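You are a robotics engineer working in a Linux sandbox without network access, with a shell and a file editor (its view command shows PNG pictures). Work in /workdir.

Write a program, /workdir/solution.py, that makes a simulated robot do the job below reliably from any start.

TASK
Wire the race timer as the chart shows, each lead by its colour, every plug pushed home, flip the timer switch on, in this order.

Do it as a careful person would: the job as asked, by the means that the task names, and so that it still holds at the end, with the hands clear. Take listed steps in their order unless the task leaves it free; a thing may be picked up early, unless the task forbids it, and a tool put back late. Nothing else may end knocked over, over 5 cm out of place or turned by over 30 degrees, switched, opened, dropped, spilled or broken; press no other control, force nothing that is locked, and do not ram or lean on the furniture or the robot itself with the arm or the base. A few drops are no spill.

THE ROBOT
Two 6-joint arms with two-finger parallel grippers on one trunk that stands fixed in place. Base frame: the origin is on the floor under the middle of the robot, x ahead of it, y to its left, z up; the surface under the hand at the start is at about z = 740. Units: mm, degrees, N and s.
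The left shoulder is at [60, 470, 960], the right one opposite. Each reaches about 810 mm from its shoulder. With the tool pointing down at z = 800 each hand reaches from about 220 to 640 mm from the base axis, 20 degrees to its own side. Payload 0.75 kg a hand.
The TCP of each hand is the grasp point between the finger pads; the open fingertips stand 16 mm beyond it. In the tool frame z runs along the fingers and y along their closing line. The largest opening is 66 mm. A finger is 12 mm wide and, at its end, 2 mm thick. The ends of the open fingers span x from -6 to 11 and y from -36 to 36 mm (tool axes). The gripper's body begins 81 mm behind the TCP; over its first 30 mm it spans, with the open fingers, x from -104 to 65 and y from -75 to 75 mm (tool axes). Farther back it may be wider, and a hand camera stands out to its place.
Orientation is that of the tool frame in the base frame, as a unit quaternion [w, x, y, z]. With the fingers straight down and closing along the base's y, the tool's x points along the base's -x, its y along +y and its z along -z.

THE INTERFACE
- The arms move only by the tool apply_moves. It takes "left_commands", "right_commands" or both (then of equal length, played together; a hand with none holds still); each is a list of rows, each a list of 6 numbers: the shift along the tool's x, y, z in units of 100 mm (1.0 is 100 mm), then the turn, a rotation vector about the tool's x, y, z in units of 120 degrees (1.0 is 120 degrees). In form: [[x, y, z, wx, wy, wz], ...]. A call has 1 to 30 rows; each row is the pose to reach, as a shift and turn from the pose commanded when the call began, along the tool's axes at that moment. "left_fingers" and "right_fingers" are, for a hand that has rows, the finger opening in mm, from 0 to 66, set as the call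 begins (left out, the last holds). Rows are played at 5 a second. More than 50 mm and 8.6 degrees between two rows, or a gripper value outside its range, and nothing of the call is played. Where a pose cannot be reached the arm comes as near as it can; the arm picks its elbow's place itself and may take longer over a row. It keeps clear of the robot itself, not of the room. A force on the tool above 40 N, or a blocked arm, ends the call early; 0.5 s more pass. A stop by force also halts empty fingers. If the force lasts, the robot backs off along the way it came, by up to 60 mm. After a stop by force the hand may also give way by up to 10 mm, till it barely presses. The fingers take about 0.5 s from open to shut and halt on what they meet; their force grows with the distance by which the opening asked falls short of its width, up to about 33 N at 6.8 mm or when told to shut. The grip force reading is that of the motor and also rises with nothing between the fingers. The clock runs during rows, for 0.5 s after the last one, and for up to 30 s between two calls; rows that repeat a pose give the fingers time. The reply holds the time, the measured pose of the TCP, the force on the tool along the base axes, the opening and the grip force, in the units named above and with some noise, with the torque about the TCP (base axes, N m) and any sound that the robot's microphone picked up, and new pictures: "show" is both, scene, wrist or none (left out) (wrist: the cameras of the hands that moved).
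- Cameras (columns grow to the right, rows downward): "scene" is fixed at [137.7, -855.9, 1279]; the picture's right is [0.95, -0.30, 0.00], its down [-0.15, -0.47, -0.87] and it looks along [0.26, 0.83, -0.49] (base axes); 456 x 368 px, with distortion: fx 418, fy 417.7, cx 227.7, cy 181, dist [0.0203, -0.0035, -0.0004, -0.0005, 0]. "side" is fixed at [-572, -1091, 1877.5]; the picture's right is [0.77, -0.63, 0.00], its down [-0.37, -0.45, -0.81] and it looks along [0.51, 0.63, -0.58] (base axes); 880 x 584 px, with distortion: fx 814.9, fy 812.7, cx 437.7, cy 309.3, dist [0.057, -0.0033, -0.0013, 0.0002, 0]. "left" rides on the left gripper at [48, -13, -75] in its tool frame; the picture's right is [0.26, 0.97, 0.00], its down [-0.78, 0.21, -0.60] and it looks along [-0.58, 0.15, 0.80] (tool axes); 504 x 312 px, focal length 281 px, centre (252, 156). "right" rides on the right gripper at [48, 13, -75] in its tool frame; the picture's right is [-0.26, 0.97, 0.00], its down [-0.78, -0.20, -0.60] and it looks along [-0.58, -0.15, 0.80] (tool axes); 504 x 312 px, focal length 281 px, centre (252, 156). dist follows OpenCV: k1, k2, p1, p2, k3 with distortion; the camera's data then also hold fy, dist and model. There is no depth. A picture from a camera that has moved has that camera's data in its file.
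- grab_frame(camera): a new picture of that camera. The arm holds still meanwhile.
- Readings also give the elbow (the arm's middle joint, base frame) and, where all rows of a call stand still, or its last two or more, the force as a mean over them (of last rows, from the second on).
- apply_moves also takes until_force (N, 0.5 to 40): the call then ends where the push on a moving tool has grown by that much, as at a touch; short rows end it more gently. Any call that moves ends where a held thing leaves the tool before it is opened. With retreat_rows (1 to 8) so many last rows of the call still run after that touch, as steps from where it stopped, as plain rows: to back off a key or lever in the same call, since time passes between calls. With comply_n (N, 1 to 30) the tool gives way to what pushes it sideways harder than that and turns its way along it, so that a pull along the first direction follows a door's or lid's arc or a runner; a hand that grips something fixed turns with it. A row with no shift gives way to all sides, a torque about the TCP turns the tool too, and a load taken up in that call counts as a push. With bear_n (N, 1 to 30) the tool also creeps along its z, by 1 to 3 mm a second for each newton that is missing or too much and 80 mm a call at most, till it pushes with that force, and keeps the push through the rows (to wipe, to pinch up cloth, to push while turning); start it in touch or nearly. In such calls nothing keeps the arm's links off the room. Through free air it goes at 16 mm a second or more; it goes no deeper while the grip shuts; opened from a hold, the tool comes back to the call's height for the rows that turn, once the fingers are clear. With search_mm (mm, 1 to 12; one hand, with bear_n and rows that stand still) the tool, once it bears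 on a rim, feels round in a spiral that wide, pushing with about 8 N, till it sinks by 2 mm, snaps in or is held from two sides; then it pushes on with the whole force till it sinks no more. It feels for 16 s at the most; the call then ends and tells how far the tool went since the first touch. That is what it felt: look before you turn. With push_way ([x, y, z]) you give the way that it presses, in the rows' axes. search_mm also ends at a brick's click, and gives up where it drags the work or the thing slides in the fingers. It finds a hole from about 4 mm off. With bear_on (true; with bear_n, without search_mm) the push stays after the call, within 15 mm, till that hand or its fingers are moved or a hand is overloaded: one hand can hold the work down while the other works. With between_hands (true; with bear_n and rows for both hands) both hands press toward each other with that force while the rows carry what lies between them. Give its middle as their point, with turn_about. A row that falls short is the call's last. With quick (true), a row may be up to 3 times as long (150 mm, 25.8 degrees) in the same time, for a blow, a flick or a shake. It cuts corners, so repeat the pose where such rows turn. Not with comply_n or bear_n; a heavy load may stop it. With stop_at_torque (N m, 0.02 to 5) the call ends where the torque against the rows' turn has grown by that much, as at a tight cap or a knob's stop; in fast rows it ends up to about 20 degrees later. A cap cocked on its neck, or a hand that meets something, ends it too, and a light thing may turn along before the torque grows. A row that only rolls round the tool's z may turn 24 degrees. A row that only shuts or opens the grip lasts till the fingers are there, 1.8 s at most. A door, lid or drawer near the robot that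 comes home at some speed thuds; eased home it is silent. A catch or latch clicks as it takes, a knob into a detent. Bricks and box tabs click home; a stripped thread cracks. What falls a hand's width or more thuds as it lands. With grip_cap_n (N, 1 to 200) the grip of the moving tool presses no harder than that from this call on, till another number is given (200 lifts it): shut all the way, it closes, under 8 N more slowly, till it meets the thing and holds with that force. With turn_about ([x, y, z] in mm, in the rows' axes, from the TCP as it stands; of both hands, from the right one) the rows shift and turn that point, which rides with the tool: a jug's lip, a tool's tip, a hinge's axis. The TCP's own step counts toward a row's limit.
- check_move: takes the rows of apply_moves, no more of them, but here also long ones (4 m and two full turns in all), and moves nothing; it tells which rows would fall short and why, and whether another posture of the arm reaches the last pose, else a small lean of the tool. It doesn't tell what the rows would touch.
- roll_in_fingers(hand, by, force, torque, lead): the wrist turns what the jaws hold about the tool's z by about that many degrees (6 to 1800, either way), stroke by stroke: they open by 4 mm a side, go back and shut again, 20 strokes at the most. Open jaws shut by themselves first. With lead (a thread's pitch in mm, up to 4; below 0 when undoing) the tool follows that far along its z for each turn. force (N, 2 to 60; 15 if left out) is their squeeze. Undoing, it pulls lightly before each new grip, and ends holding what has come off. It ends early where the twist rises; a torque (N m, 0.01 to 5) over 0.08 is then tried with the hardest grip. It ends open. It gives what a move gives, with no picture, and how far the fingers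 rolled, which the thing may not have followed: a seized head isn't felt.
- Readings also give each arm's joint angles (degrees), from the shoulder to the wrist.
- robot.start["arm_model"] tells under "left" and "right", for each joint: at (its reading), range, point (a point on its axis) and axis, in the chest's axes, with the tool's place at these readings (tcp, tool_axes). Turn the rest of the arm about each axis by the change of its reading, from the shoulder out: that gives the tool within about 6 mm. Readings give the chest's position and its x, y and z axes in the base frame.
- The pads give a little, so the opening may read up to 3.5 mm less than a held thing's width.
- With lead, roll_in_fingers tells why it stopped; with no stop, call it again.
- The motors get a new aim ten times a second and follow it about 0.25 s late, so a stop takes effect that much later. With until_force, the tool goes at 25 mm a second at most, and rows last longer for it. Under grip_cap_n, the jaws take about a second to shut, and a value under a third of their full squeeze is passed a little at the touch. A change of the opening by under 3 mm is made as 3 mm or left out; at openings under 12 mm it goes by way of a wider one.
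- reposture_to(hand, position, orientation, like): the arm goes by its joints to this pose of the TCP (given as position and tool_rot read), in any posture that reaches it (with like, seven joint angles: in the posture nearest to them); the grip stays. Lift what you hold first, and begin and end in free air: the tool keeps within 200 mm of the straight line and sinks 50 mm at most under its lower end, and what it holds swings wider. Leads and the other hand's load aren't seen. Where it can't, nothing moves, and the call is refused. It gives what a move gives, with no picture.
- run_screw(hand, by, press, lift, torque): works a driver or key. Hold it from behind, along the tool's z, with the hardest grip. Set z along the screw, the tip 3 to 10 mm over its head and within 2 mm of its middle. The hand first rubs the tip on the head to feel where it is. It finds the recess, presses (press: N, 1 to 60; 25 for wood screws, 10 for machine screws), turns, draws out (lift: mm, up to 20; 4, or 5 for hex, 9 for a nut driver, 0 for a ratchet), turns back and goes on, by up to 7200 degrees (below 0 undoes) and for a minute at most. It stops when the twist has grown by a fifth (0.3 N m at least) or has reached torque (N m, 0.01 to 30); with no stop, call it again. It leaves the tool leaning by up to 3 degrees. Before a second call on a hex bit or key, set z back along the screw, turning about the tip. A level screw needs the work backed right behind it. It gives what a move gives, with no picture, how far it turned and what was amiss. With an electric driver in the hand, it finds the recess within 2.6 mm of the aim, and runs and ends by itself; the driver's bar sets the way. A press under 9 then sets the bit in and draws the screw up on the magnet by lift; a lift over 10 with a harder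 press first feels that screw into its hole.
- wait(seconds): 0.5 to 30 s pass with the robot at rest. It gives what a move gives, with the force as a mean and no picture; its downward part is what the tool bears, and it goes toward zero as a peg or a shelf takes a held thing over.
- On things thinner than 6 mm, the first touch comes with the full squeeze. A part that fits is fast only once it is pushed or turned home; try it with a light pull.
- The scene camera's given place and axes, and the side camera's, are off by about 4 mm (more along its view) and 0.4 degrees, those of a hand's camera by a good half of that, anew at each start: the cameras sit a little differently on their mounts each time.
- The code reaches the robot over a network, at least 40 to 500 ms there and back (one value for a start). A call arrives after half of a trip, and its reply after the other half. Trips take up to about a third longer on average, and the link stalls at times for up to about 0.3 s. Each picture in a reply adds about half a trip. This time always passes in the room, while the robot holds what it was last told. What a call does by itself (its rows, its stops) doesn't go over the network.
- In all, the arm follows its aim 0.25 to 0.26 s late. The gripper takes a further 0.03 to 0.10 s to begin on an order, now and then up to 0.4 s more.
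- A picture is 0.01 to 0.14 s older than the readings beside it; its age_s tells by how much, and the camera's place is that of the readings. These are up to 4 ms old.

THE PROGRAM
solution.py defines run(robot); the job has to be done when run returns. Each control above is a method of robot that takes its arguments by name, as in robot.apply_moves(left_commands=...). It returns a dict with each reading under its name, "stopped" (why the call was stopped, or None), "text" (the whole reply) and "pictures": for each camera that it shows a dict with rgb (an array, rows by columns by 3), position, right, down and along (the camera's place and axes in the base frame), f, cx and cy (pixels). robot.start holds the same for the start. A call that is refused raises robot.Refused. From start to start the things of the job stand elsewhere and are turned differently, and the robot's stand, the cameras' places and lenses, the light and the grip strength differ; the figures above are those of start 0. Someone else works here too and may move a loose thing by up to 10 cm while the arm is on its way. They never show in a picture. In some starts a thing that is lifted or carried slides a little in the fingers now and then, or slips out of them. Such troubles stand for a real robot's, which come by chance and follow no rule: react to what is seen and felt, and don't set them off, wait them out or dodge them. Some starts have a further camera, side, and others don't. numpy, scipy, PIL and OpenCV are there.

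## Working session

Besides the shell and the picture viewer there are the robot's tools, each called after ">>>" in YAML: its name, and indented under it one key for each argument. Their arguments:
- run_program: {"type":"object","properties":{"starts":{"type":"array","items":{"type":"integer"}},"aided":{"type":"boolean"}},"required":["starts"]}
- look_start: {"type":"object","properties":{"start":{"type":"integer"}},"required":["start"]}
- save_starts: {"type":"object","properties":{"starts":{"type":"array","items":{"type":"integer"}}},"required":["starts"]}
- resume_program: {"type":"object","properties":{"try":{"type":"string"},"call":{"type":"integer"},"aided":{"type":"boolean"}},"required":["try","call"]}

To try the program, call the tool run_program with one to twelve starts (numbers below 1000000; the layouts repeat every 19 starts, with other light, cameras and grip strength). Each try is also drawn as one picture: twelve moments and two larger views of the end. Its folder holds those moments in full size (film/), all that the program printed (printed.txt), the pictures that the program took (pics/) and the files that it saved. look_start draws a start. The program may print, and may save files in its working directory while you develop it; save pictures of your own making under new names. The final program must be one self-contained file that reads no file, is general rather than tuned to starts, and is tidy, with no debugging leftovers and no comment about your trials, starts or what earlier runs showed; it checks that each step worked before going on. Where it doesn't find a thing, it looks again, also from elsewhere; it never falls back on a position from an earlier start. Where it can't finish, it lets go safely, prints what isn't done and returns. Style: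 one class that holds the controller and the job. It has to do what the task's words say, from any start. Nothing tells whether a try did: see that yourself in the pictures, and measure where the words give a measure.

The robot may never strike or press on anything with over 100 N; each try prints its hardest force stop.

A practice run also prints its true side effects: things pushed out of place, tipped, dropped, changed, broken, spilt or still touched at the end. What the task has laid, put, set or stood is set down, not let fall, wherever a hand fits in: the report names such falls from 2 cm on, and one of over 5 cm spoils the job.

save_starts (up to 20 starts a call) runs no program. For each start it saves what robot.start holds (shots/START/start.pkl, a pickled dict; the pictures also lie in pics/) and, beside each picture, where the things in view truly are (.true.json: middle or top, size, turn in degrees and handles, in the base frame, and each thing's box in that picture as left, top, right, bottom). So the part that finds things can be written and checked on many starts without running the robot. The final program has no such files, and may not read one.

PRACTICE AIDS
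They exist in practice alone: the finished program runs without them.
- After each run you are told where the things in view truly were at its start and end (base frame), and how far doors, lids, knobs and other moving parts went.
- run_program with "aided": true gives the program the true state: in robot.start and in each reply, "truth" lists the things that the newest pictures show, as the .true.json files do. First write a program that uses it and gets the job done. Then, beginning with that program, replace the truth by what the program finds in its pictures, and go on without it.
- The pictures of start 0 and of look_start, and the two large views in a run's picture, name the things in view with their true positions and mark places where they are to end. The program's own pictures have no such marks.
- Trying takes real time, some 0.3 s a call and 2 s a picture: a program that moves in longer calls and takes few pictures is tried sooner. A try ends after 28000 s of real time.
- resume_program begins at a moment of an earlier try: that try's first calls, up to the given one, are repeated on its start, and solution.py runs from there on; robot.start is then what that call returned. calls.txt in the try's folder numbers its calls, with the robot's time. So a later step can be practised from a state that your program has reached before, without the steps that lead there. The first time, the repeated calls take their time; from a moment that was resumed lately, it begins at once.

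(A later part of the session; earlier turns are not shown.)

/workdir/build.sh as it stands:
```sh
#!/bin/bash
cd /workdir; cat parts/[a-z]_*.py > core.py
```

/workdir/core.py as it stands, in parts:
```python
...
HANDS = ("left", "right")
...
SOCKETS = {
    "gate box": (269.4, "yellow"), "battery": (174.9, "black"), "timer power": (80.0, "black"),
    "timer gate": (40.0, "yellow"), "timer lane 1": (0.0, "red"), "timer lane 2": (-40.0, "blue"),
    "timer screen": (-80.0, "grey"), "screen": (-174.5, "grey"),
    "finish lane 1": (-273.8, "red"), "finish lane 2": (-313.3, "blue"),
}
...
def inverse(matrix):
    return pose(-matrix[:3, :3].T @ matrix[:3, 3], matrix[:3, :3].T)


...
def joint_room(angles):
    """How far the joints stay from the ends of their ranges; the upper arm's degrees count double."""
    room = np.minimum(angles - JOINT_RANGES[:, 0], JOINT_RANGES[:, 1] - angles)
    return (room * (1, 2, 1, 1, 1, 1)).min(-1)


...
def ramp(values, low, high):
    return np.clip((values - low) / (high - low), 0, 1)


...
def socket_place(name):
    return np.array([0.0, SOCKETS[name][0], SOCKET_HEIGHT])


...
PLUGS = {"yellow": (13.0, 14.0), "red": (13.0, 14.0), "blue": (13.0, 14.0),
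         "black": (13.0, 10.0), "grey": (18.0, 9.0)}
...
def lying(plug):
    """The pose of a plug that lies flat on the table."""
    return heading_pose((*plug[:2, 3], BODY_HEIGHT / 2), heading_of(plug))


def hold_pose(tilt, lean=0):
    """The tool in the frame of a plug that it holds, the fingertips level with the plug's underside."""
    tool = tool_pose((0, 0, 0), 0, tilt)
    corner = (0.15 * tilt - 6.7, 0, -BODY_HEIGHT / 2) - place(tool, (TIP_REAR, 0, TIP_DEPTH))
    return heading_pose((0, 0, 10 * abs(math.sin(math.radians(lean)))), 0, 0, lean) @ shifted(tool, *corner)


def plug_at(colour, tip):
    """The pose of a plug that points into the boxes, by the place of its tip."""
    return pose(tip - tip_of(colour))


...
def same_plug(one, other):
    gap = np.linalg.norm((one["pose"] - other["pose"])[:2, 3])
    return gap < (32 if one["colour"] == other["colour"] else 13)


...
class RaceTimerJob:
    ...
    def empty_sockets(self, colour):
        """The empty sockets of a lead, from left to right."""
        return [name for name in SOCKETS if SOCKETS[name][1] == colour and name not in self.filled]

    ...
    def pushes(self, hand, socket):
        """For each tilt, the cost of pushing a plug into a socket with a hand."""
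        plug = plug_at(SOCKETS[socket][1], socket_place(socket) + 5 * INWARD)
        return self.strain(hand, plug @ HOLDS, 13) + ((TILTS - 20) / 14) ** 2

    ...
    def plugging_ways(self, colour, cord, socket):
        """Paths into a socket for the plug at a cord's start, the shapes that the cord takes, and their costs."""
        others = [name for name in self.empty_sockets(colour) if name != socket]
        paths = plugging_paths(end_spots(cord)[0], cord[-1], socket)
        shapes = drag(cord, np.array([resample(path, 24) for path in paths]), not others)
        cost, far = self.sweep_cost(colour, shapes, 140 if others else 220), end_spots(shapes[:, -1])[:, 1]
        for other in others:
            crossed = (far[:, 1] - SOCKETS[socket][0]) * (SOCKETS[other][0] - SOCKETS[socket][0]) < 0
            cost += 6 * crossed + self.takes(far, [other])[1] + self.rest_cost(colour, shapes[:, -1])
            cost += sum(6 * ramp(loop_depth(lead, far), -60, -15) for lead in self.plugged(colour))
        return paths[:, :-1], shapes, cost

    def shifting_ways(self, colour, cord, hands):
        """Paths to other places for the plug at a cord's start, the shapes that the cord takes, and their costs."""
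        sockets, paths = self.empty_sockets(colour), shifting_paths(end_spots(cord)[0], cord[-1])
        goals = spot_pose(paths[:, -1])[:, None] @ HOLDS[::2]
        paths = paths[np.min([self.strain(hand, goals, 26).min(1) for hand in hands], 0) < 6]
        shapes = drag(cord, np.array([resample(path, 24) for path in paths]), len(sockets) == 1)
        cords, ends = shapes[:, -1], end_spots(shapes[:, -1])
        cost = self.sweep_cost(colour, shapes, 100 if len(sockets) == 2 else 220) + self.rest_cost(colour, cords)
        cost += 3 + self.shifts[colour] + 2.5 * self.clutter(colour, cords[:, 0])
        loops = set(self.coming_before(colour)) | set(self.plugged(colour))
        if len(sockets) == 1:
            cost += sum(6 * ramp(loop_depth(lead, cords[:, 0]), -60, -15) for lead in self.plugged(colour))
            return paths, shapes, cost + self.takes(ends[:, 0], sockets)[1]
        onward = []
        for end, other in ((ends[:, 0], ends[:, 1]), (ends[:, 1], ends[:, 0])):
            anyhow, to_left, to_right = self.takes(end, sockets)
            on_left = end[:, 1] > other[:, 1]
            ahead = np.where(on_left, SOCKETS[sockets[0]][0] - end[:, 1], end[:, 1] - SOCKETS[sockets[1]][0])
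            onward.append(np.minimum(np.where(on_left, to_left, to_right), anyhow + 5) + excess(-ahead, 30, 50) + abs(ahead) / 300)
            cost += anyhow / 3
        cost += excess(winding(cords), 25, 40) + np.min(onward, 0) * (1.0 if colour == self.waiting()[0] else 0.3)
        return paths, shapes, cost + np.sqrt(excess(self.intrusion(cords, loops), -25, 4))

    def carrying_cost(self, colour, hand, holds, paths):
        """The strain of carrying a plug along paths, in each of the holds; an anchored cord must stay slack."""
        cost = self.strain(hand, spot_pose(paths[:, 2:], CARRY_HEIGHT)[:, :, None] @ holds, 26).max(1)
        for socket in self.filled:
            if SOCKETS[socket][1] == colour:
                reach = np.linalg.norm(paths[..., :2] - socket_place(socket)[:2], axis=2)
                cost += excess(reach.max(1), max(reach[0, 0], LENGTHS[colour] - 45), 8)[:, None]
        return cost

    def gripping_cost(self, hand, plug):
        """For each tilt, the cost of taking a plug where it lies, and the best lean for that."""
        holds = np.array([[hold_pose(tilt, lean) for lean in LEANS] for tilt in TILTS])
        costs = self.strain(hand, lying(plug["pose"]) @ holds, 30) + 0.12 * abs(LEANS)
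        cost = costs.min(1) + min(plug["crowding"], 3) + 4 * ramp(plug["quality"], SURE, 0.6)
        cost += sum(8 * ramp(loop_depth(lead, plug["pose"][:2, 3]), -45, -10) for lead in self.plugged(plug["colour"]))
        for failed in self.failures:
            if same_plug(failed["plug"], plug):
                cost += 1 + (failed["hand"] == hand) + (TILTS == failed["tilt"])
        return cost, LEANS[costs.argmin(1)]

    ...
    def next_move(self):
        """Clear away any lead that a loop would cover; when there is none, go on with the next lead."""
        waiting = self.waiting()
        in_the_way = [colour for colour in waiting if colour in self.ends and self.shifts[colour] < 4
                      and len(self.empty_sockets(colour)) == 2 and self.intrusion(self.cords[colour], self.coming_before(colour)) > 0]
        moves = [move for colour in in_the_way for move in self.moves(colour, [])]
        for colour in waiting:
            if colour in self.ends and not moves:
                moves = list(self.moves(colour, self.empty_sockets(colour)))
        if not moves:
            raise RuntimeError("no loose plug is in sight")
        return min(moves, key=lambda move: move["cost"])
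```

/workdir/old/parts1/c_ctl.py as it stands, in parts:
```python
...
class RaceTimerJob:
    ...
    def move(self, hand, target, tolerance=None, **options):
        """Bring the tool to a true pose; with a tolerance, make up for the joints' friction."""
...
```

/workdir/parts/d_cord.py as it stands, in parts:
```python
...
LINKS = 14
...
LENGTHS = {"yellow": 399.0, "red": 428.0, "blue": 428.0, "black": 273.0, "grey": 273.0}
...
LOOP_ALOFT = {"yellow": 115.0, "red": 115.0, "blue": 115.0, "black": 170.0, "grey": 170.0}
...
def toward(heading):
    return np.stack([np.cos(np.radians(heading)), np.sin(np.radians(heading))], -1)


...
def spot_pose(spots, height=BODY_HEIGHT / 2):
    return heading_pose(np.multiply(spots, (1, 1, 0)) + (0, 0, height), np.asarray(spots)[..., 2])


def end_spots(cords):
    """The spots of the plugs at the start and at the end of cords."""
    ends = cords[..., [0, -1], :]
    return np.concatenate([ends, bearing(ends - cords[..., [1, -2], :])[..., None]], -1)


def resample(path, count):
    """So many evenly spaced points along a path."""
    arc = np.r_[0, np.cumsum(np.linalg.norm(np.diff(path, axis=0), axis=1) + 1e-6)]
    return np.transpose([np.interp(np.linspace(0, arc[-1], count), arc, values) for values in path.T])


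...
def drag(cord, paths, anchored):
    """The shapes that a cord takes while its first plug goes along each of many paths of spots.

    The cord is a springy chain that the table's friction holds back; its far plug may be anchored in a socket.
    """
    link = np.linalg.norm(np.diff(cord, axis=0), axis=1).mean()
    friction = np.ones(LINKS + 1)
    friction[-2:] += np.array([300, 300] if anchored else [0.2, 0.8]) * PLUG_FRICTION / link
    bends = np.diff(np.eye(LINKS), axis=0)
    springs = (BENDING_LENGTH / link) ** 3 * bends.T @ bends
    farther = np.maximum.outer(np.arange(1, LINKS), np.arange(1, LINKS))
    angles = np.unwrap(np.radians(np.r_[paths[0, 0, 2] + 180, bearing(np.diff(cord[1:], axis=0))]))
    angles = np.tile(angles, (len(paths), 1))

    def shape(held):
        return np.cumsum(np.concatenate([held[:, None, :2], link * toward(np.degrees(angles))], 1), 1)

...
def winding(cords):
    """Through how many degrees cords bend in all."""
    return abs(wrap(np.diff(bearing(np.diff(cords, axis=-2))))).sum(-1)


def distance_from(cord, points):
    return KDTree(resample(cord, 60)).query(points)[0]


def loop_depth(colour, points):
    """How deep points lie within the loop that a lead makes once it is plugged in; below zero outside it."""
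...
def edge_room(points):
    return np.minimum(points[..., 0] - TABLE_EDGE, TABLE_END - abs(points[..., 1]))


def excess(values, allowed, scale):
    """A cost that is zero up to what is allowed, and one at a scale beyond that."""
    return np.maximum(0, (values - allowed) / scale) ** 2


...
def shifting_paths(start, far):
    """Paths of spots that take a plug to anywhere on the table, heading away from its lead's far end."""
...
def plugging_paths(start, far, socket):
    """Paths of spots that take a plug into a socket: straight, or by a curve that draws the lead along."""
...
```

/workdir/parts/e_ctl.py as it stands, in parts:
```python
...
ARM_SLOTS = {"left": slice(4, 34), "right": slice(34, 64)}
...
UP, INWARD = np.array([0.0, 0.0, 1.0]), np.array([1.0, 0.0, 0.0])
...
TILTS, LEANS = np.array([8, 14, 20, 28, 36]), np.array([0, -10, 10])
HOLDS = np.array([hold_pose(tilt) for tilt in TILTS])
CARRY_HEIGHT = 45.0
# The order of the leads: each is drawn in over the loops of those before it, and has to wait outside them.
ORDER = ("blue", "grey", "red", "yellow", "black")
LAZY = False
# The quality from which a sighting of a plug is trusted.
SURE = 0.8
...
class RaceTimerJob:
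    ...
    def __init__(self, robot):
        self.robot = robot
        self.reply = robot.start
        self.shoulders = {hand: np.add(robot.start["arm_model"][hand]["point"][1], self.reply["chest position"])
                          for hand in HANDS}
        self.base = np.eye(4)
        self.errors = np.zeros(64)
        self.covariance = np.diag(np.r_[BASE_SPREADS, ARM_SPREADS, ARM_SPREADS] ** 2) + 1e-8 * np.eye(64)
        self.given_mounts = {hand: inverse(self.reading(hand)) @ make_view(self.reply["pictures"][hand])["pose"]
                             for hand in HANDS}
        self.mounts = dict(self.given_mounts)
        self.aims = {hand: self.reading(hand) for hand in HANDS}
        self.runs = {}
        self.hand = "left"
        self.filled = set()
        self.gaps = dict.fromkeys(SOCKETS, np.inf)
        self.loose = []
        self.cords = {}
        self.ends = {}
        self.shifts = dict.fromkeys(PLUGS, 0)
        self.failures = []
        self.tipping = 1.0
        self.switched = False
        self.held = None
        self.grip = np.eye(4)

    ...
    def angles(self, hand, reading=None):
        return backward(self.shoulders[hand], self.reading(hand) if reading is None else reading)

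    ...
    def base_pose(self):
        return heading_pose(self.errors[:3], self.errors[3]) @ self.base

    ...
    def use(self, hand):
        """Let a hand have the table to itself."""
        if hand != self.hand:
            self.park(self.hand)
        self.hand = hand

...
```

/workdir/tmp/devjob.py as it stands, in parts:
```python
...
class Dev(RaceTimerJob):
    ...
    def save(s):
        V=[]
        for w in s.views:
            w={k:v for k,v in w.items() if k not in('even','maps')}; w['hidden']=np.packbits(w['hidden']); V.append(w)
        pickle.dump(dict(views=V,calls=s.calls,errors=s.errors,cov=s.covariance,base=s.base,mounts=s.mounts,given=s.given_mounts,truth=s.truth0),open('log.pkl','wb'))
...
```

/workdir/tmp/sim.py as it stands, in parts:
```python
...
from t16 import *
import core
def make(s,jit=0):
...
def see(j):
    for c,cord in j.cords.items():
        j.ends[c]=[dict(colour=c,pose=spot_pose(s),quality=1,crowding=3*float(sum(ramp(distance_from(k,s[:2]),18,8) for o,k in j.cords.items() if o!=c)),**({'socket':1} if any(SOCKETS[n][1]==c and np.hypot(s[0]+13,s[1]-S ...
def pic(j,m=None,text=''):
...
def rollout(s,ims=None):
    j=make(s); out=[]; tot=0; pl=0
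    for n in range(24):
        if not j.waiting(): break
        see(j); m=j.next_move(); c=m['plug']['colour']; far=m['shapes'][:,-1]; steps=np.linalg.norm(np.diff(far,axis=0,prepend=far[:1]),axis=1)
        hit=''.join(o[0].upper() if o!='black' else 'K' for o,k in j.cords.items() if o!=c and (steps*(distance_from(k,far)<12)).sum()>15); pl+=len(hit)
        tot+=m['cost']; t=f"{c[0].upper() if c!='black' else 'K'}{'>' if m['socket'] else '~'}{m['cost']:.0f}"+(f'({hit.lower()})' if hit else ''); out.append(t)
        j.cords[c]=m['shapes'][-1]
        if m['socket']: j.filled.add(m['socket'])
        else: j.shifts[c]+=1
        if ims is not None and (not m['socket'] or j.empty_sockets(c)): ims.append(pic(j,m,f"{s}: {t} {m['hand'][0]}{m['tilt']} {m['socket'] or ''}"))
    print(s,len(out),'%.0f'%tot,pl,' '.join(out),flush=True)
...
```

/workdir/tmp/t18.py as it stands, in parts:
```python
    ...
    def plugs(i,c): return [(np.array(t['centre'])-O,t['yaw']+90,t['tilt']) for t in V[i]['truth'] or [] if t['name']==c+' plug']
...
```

```bash
cd /workdir/tmp; export OMP_NUM_THREADS=1 OPENBLAS_NUM_THREADS=1; sed -i 's/for n in range(24):/for n in range(int(os.environ.get("N",24))):/; s/^import core/import core,os/' sim.py; (N=15 python sim.py lazy BRGYK 7; cp z.png z1.png; N=7 python sim.py lazy BRGYK 13 12); python -c "
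from PIL import Image; import numpy as np
Image.fromarray(np.vstack([np.array(Image.open(f)) for f in ('z1.png','z.png')])).save('z.png')"
```

```text
7 15 83 1 Y~5 K~6 B>1 B>0 R>4 R>0 G~9 G>2(y) G>2 Y>2 Y>0 K~11 K~12 K~13 K~14
13 7 43 2 K~5 Y~6(rb) R~8 B>1 B>0 R~11 R~11
12 7 52 1 K~6 G~7(y) Y~24 Y~10 B>2 B>0 R>3
```

View /workdir/tmp/z.png

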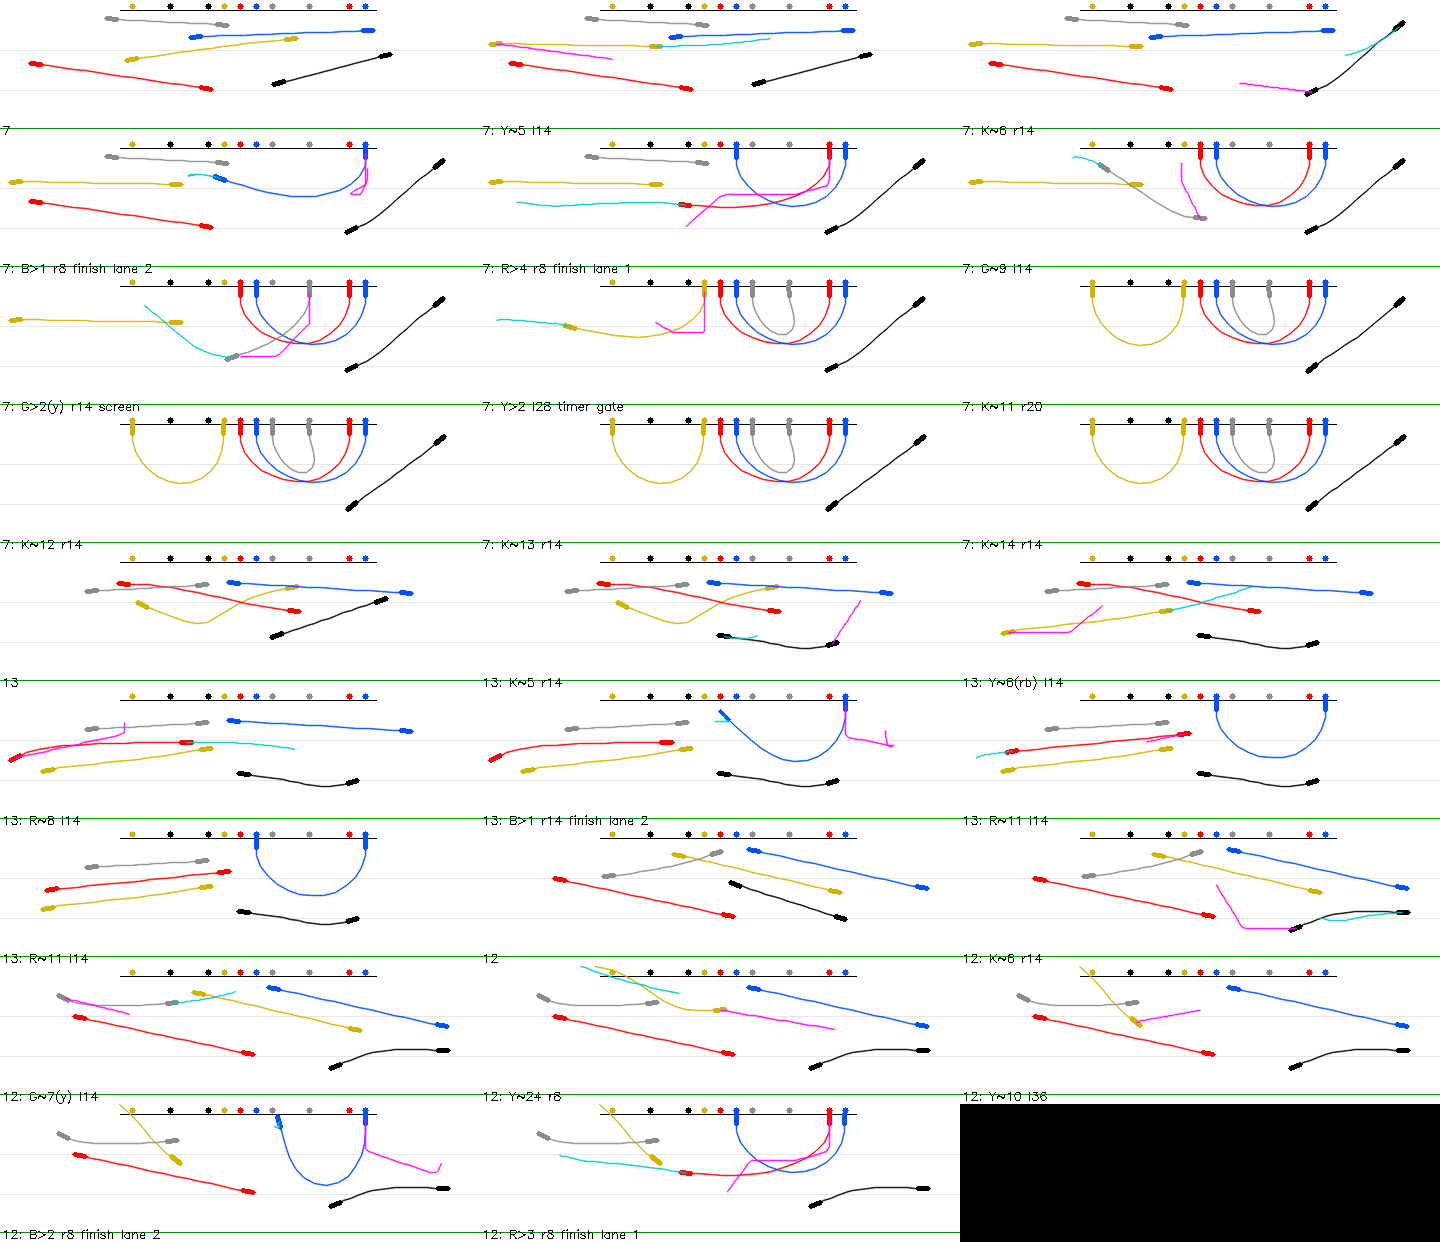

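```bash
cd /workdir; export OMP_NUM_THREADS=1 OPENBLAS_NUM_THREADS=1
cat > parts/f_plan.py <<'E'

    # ------------------------------------------------------------ planning

    def empty_sockets(self, colour):
        """The empty sockets of a lead, from left to right."""
        return [name for name in SOCKETS if SOCKETS[name][1] == colour and name not in self.filled]

    def waiting(self):
        return [colour for colour in ORDER if self.empty_sockets(colour)]

    def plugged(self, apart_from):
        return [colour for colour in ORDER if len(self.empty_sockets(colour)) < 2 and colour != apart_from]

    def strain(self, hand, tools, opening):
        """How awkward poses of the tool are: zero if at ease, above 100 if out of the question."""
        room = joint_room(self.angles(hand, inverse(self.base_pose()) @ tools) - self.errors[ARM_SLOTS[hand]][:6])
        clearance = self.clearance(tools, opening)
        return excess(-room, -25, 10) + excess(-clearance, -12, 4) + 100 * ((room < 5) | (clearance < 2))

    def pushes(self, hand, socket):
        """For each tilt, the cost of pushing a plug into a socket with a hand."""
        plug = plug_at(SOCKETS[socket][1], socket_place(socket) + 5 * INWARD)
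        return self.strain(hand, plug @ HOLDS, 13) + ((TILTS - 20) / 14) ** 2

    def takes(self, spots, sockets):
        """For each socket, the cost of taking plugs at spots and pushing them in, if need be with a second grip."""
        grips = np.array([self.strain(hand, spot_pose(spots)[:, None] @ HOLDS[::2], 30) for hand in HANDS])
        uses = [np.array([self.pushes(hand, socket)[::2] for hand in HANDS]) for socket in sockets]
        return [np.minimum((grips + np.minimum(use[:, None], 7)).min((0, 2)), 14) for use in uses]

    def clutter(self, colour, points):
        """The cost of what is in the fingers' way at places for a plug of a lead, and of setbacks there."""
        cost = np.zeros(points.shape[:-1])
        for other, cord in self.cords.items():
            cost += 2.0 * (other != colour) * ramp(distance_from(cord, points), 35, 10)
        for other in self.plugged(colour):
            cost += 7 * ramp(loop_depth(other, points), -55, -10)
        for failed in self.failures:
            if failed["plug"]["colour"] == colour:
                cost += 2 * (np.linalg.norm(points - failed["plug"]["pose"][:2, 3], axis=-1) < 40)
        return cost

    def intrusion(self, colour, cords):
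        """How far each point of cords, with room for the fingers round the plugs, lies in the loops yet to come."""
        depths = [loop_depth(other, cords) for other in self.waiting() if ORDER.index(other) < ORDER.index(colour)]
        return np.max(depths + [np.full(cords.shape[:-1], -99.0)], 0) + np.r_[32, np.zeros(LINKS - 1), 32]

    def work_left(self, colour, cords):
        """A guess at the cost of wiring a lead that lies so. It is led by the plug that heads for its socket."""
        sockets, ends, costs = self.empty_sockets(colour), end_spots(cords), []
        if len(sockets) == 1:
            return self.takes(ends[:, 0], sockets)[0] + self.clutter(colour, cords[:, 0])
        for end, other in ((ends[:, 0], ends[:, 1]), (ends[:, 1], ends[:, 0])):
            on_left = end[:, 1] > other[:, 1]
            ahead = np.where(on_left, SOCKETS[sockets[0]][0] - end[:, 1], end[:, 1] - SOCKETS[sockets[1]][0])
            costs.append(np.where(on_left, *self.takes(end, sockets)) + self.clutter(colour, end[:, :2])
                         + excess(-ahead, 30, 50) + abs(ahead) / 200)
        depths = self.intrusion(colour, cords)
        return (np.min(costs, 0) * (1.0 if colour == self.waiting()[0] else 0.4)
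                + 8 * ramp(depths.max(1), -25, 5) + 8 * ramp(depths, -20, 20).mean(1))

    def sweep_cost(self, colour, shapes, allowed_winding):
        """The cost of what a lead does on its way: bending, being shoved, nearing the edge, catching other leads."""
        held, far = shapes[:, :, 0], shapes[:, :, -1]
        steps = np.diff(far, axis=1, prepend=far[:, :1])
        strides = np.linalg.norm(steps, axis=2)
        shoved = np.maximum(0, (steps * toward(end_spots(shapes)[..., 1, 2])).sum(2)).sum(1)
        cost = excess(winding(shapes).max(1), allowed_winding, 45) + excess(shoved, 5, 10)
        cost += np.linalg.norm(np.diff(held, axis=1), axis=2).sum(1) / 500
        cost += excess(-edge_room(far).min(1), max(-50, -edge_room(far[0, 0])), 15)
        cost += excess(-edge_room(shapes).min((1, 2)), max(-20, -edge_room(shapes[0, 0]).min()), 15)
        for other, cord in self.cords.items():
            if other != colour:
                cost += np.minimum((strides * ramp(distance_from(cord, far), 22, 10)).sum(1) / 40, 2.5)
        for other in self.plugged(colour):
            cost += np.minimum((strides * ramp(loop_depth(other, far), -25, 0)).sum(1) / 8, 12)
            cost += 6 * (ramp(abs(loop_depth(other, held)), 32, 15) * (held[..., 0] > -LOOP_ALOFT[other])).max(1)
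        return cost

    def rest_cost(self, colour, cords):
        """The cost of leaving a lead lying so: near the edge, or across other leads and their plugs."""
        cost = excess(-edge_room(cords), -105, 28).mean(1)
        points = np.concatenate([cords, (cords[:, 1:] + cords[:, :-1]) / 2], 1)
        for other in self.waiting():
            if other != colour and other in self.cords:
                cost += 1.5 * ramp(distance_from(self.cords[other], points).min(1), 25, 8)
                for end in self.cords[other][[0, -1]]:
                    cost += 2 * ramp(np.linalg.norm(points - end, axis=2).min(1), 35, 15)
        return cost

    def plugging_ways(self, colour, cord, socket):
        """Paths into a socket for the plug at a cord's start, the shapes that the cord takes, and their costs."""
        others = [name for name in self.empty_sockets(colour) if name != socket]
        paths = plugging_paths(end_spots(cord)[0], cord[-1], socket)
        shapes = drag(cord, paths, not others)
        cost, far = self.sweep_cost(colour, shapes, 140 if others else 220), end_spots(shapes[:, -1])[:, 1]
        for other in others:
            crossed = (far[:, 1] - SOCKETS[socket][0]) * (SOCKETS[other][0] - SOCKETS[socket][0]) < 0
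            cost += 8 * crossed + self.takes(far, [other])[0] + self.clutter(colour, far[:, :2])
            cost += self.rest_cost(colour, shapes[:, -1]) + excess(-edge_room(far), -100, 35)
        return paths[:, :-1], shapes, cost

    def shifting_ways(self, colour, cord):
        """Paths to other places for the plug at a cord's start, the shapes that the cord takes, and their costs."""
        anchored, paths = len(self.empty_sockets(colour)) == 1, shifting_paths(end_spots(cord)[0], cord[-1])
        shapes = drag(cord, paths, anchored)
        cords = shapes[:, -1]
        cost = 4 + self.sweep_cost(colour, shapes, 220 if anchored else 100) + self.rest_cost(colour, cords)
        cost += self.clutter(colour, cords[:, 0]) + excess(winding(cords), 120 if anchored else 25, 40)
        return paths, shapes, cost + (0 if anchored else self.clutter(colour, cords[:, -1]) / 2)

    def carrying_cost(self, colour, hand, holds, paths):
        """The strain of carrying a plug along paths, in each of the holds; an anchored cord must stay slack."""
        cost = self.strain(hand, spot_pose(paths[:, 2:], CARRY_HEIGHT)[:, :, None] @ holds, 26).max(1)
        for socket in self.filled:
            if SOCKETS[socket][1] == colour:
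                reach = np.linalg.norm(paths[..., :2] - socket_place(socket)[:2], axis=2)
                cost += excess(reach.max(1), max(reach[0, 0], LENGTHS[colour] - 45), 8)[:, None]
        return cost

    def gripping_cost(self, hand, plug):
        """For each tilt, the cost of taking a plug where it lies, and the best lean for that."""
        holds = np.array([[hold_pose(tilt, lean) for lean in LEANS] for tilt in TILTS])
        costs = self.strain(hand, lying(plug["pose"]) @ holds, 30) + 0.12 * abs(LEANS)
        cost = costs.min(1) + self.clutter(plug["colour"], plug["pose"][:2, 3]) + min(plug["crowding"], 3) / 2
        for failed in self.failures:
            if same_plug(failed["plug"], plug) and failed["hand"] == hand:
                cost += 0.5 + (TILTS == failed["tilt"])
        return cost + 3 * ramp(plug["quality"], SURE, 0.6), LEANS[costs.argmin(1)]

    def moves(self, colour, sockets):
        """The best moves with either plug of a lead: into one of the sockets, or to a place that leaves less to do."""
        unseen = min(end["quality"] for end in self.ends[colour]) == 0
        for plug, cord in zip(self.ends[colour], (self.cords[colour], self.cords[colour][::-1])):
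            if plug["quality"] == 0 or "socket" in plug:
                continue
            for socket in [None] + sockets:
                if socket:
                    paths, shapes, cost = self.plugging_ways(colour, cord, socket)
                    cost += 12 * unseen
                else:
                    paths, shapes, cost = self.shifting_ways(colour, cord)
                    left = self.work_left(colour, np.vstack([shapes[:, -1], [cord]]))
                    revealing = np.linalg.norm(shapes[:, -1, -1] - cord[-1], axis=1) > 70
                    cost += left[:-1] + 100 * ~(revealing if unseen else left[:-1] < left[-1] - 1)
                handy = np.argsort(cost)[:400]
                for hand in HANDS:
                    grips, leans = self.gripping_cost(hand, plug)
                    costs = cost[handy, None] + grips + self.carrying_cost(colour, hand, HOLDS, paths[handy])
                    costs += self.pushes(hand, socket) if socket else abs(TILTS - 15) / 20
                    way, tilt = np.unravel_index(costs.argmin(), costs.shape)
                    if costs.min() < 100:
                        yield {"cost": costs.min(), "plug": plug, "hand": hand, "tilt": TILTS[tilt], "lean": leans[tilt],
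                               "socket": socket, "path": paths[handy[way]], "shapes": shapes[handy[way]]}

    def next_move(self):
        """Clear away any lead that a loop would cover; when there is none, go on with the next lead."""
        found = [colour for colour in self.waiting() if colour in self.ends]
        moves = [move for colour in found if len(self.empty_sockets(colour)) == 2
                 and self.intrusion(colour, self.cords[colour]).max() > 0 for move in self.moves(colour, [])]
        for colour in found:
            moves = moves or list(self.moves(colour, self.empty_sockets(colour)))
        return min(moves, key=lambda move: move["cost"], default=None)
E
python - <<'E'
s=open('parts/d_cord.py').read()
s=s.replace('''    link = np.linalg.norm(np.diff(cord, axis=0), axis=1).mean()
''','''    paths = np.array([resample(path, 24) for path in paths])
    link = np.linalg.norm(np.diff(cord, axis=0), axis=1).mean()
''')
open('parts/d_cord.py','w').write(s)
s=open('parts/e_ctl.py').read()
s=s.replace("LAZY = False\n","").replace('ORDER = ("blue", "grey", "red",','ORDER = ("blue", "red", "grey",').replace("        self.shifts = dict.fromkeys(PLUGS, 0)\n","")
open('parts/e_ctl.py','w').write(s)
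s=open('tmp/sim.py').read()
s=s.replace("see(j); m=j.next_move(); c=","see(j); m=j.next_move()\n        if m is None: out.append('STUCK'); break\n        c=")
open('tmp/sim.py','w').write(s)
E
./build.sh; cd tmp; time (python sim.py $(seq 0 9) > s1.txt & python sim.py $(seq 10 18) > s2.txt; wait); cat s1.txt s2.txt
```

```text
0 15 54 1 R~6 Y~5 K~11 B>1 B>1 R>4 R>1 G~10(y) G>3 G>2 Y>1 Y>1 K~8 K>1 K>1
1 15 57 2 Y~5 R~8 K~13(b) B>1 B>1 R>3 R>1 G~8 G>2(y) G>2 Y>1 Y>1 K~9 K>1 K>1
2 14 49 1 K~7 R~8 Y~11(b) B>1 B>1 R>4 R>1 G~7 G>2 G>2 Y>1 Y>1 K>2 K>1
3 14 52 1 Y~6 R~10 B>1 B>1 R~10 R>5(g) R>1 G~8 G>2 G>2 Y>1 Y>1 K>3 K>1
4 14 80 1 Y~6 B>1 B>0 R>5 R>1 G~8 G>2 G>2 Y>1 Y>1 K~14 K~16 K>21(b) K>1
5 14 49 1 Y~8(b) B>1 B>0 R~10 R>4 R>1 G~8 G>3 G>2 Y>1 Y>1 K~8 K>1 K>1
6 16 70 0 Y~7 R~9 K~12 B>1 B>0 R~7 R>3 R>1 G~7 G>1 G>2 Y>1 Y>1 K~13 K>4 K>1
7 14 54 1 Y~7 K~11 B>1 B>0 R>4 R>0 G~11 G>3(y) G>2 Y>2 Y>0 K~10 K>2 K>1
8 13 51 2 Y~8 B>1 B>1 R~12 R>7(y) R>0 G~9(y) G>3 G>2 Y>1 Y>1 K>5 K>1
9 15 65 1 K~7 Y~15(b) B>1 B>1 R~10 R~8 R>1 R>2 G~9 G>4 G>2 Y>2 Y>1 K>2 K>1
10 13 35 0 Y~6 B>1 B>0 R>3 R>1 G~8 G>2 G>2 Y>1 Y>1 K~8 K>1 K>1
11 13 47 1 Y~7(b) K~12 B>2 B>1 R>7 R>0 G~7 G>2 G>2 Y>1 Y>1 K>3 K>1
12 16 86 3 K~9 G~10(y) Y~19 Y~9 B>3 B>1 R>6(y) R>0 G~7 G>3(y) G>2 Y>3 Y>1 K~9 K>3 K>2
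13 16 70 4 Y~7(rb) K~11 R~11 B>1 B>0 R~8 R>4(y) R>1 G~8 G>2(y) G>2 Y>2 Y>1 K~8 K>1 K>1
14 13 37 1 Y~7(b) B>1 B>1 R>4 R>1 G~7 G>2 G>2 Y>1 Y>1 K~7 K>1 K>1
15 14 50 2 Y~8 B>1 B>1 R~7 R>6(y) R>1 G~7 G>2(y) G>2 Y>1 Y>1 K~11 K>1 K>1
16 14 40 0 Y~6 R~6 B>1 B>1 R>3 R>1 G~7 G>2 G>2 Y>1 Y>1 K~7 K>1 K>1
17 14 41 0 Y~5 B>1 B>0 R~7 R>3 R>1 G~8 G>3 G>2 Y>1 Y>1 K~7 K>1 K>1
18 14 55 1 Y~6 K~9 B>1 B>1 R~10 R>5(g) R>1 G~8 G>3 G>2 Y>1 Y>1 K>6 K>1
real	4m44.908s
user	8m45.581s
sys	0m1.149s
```

```bash
cd /workdir/tmp; export OMP_NUM_THREADS=1 OPENBLAS_NUM_THREADS=1; python sim.py 4 12
```

```text
4 14 80 1 Y~6 B>1 B>0 R>5 R>1 G~8 G>2 G>2 Y>1 Y>1 K~14 K~16 K>21(b) K>1
12 16 86 3 K~9 G~10(y) Y~19 Y~9 B>3 B>1 R>6(y) R>0 G~7 G>3(y) G>2 Y>3 Y>1 K~9 K>3 K>2
```

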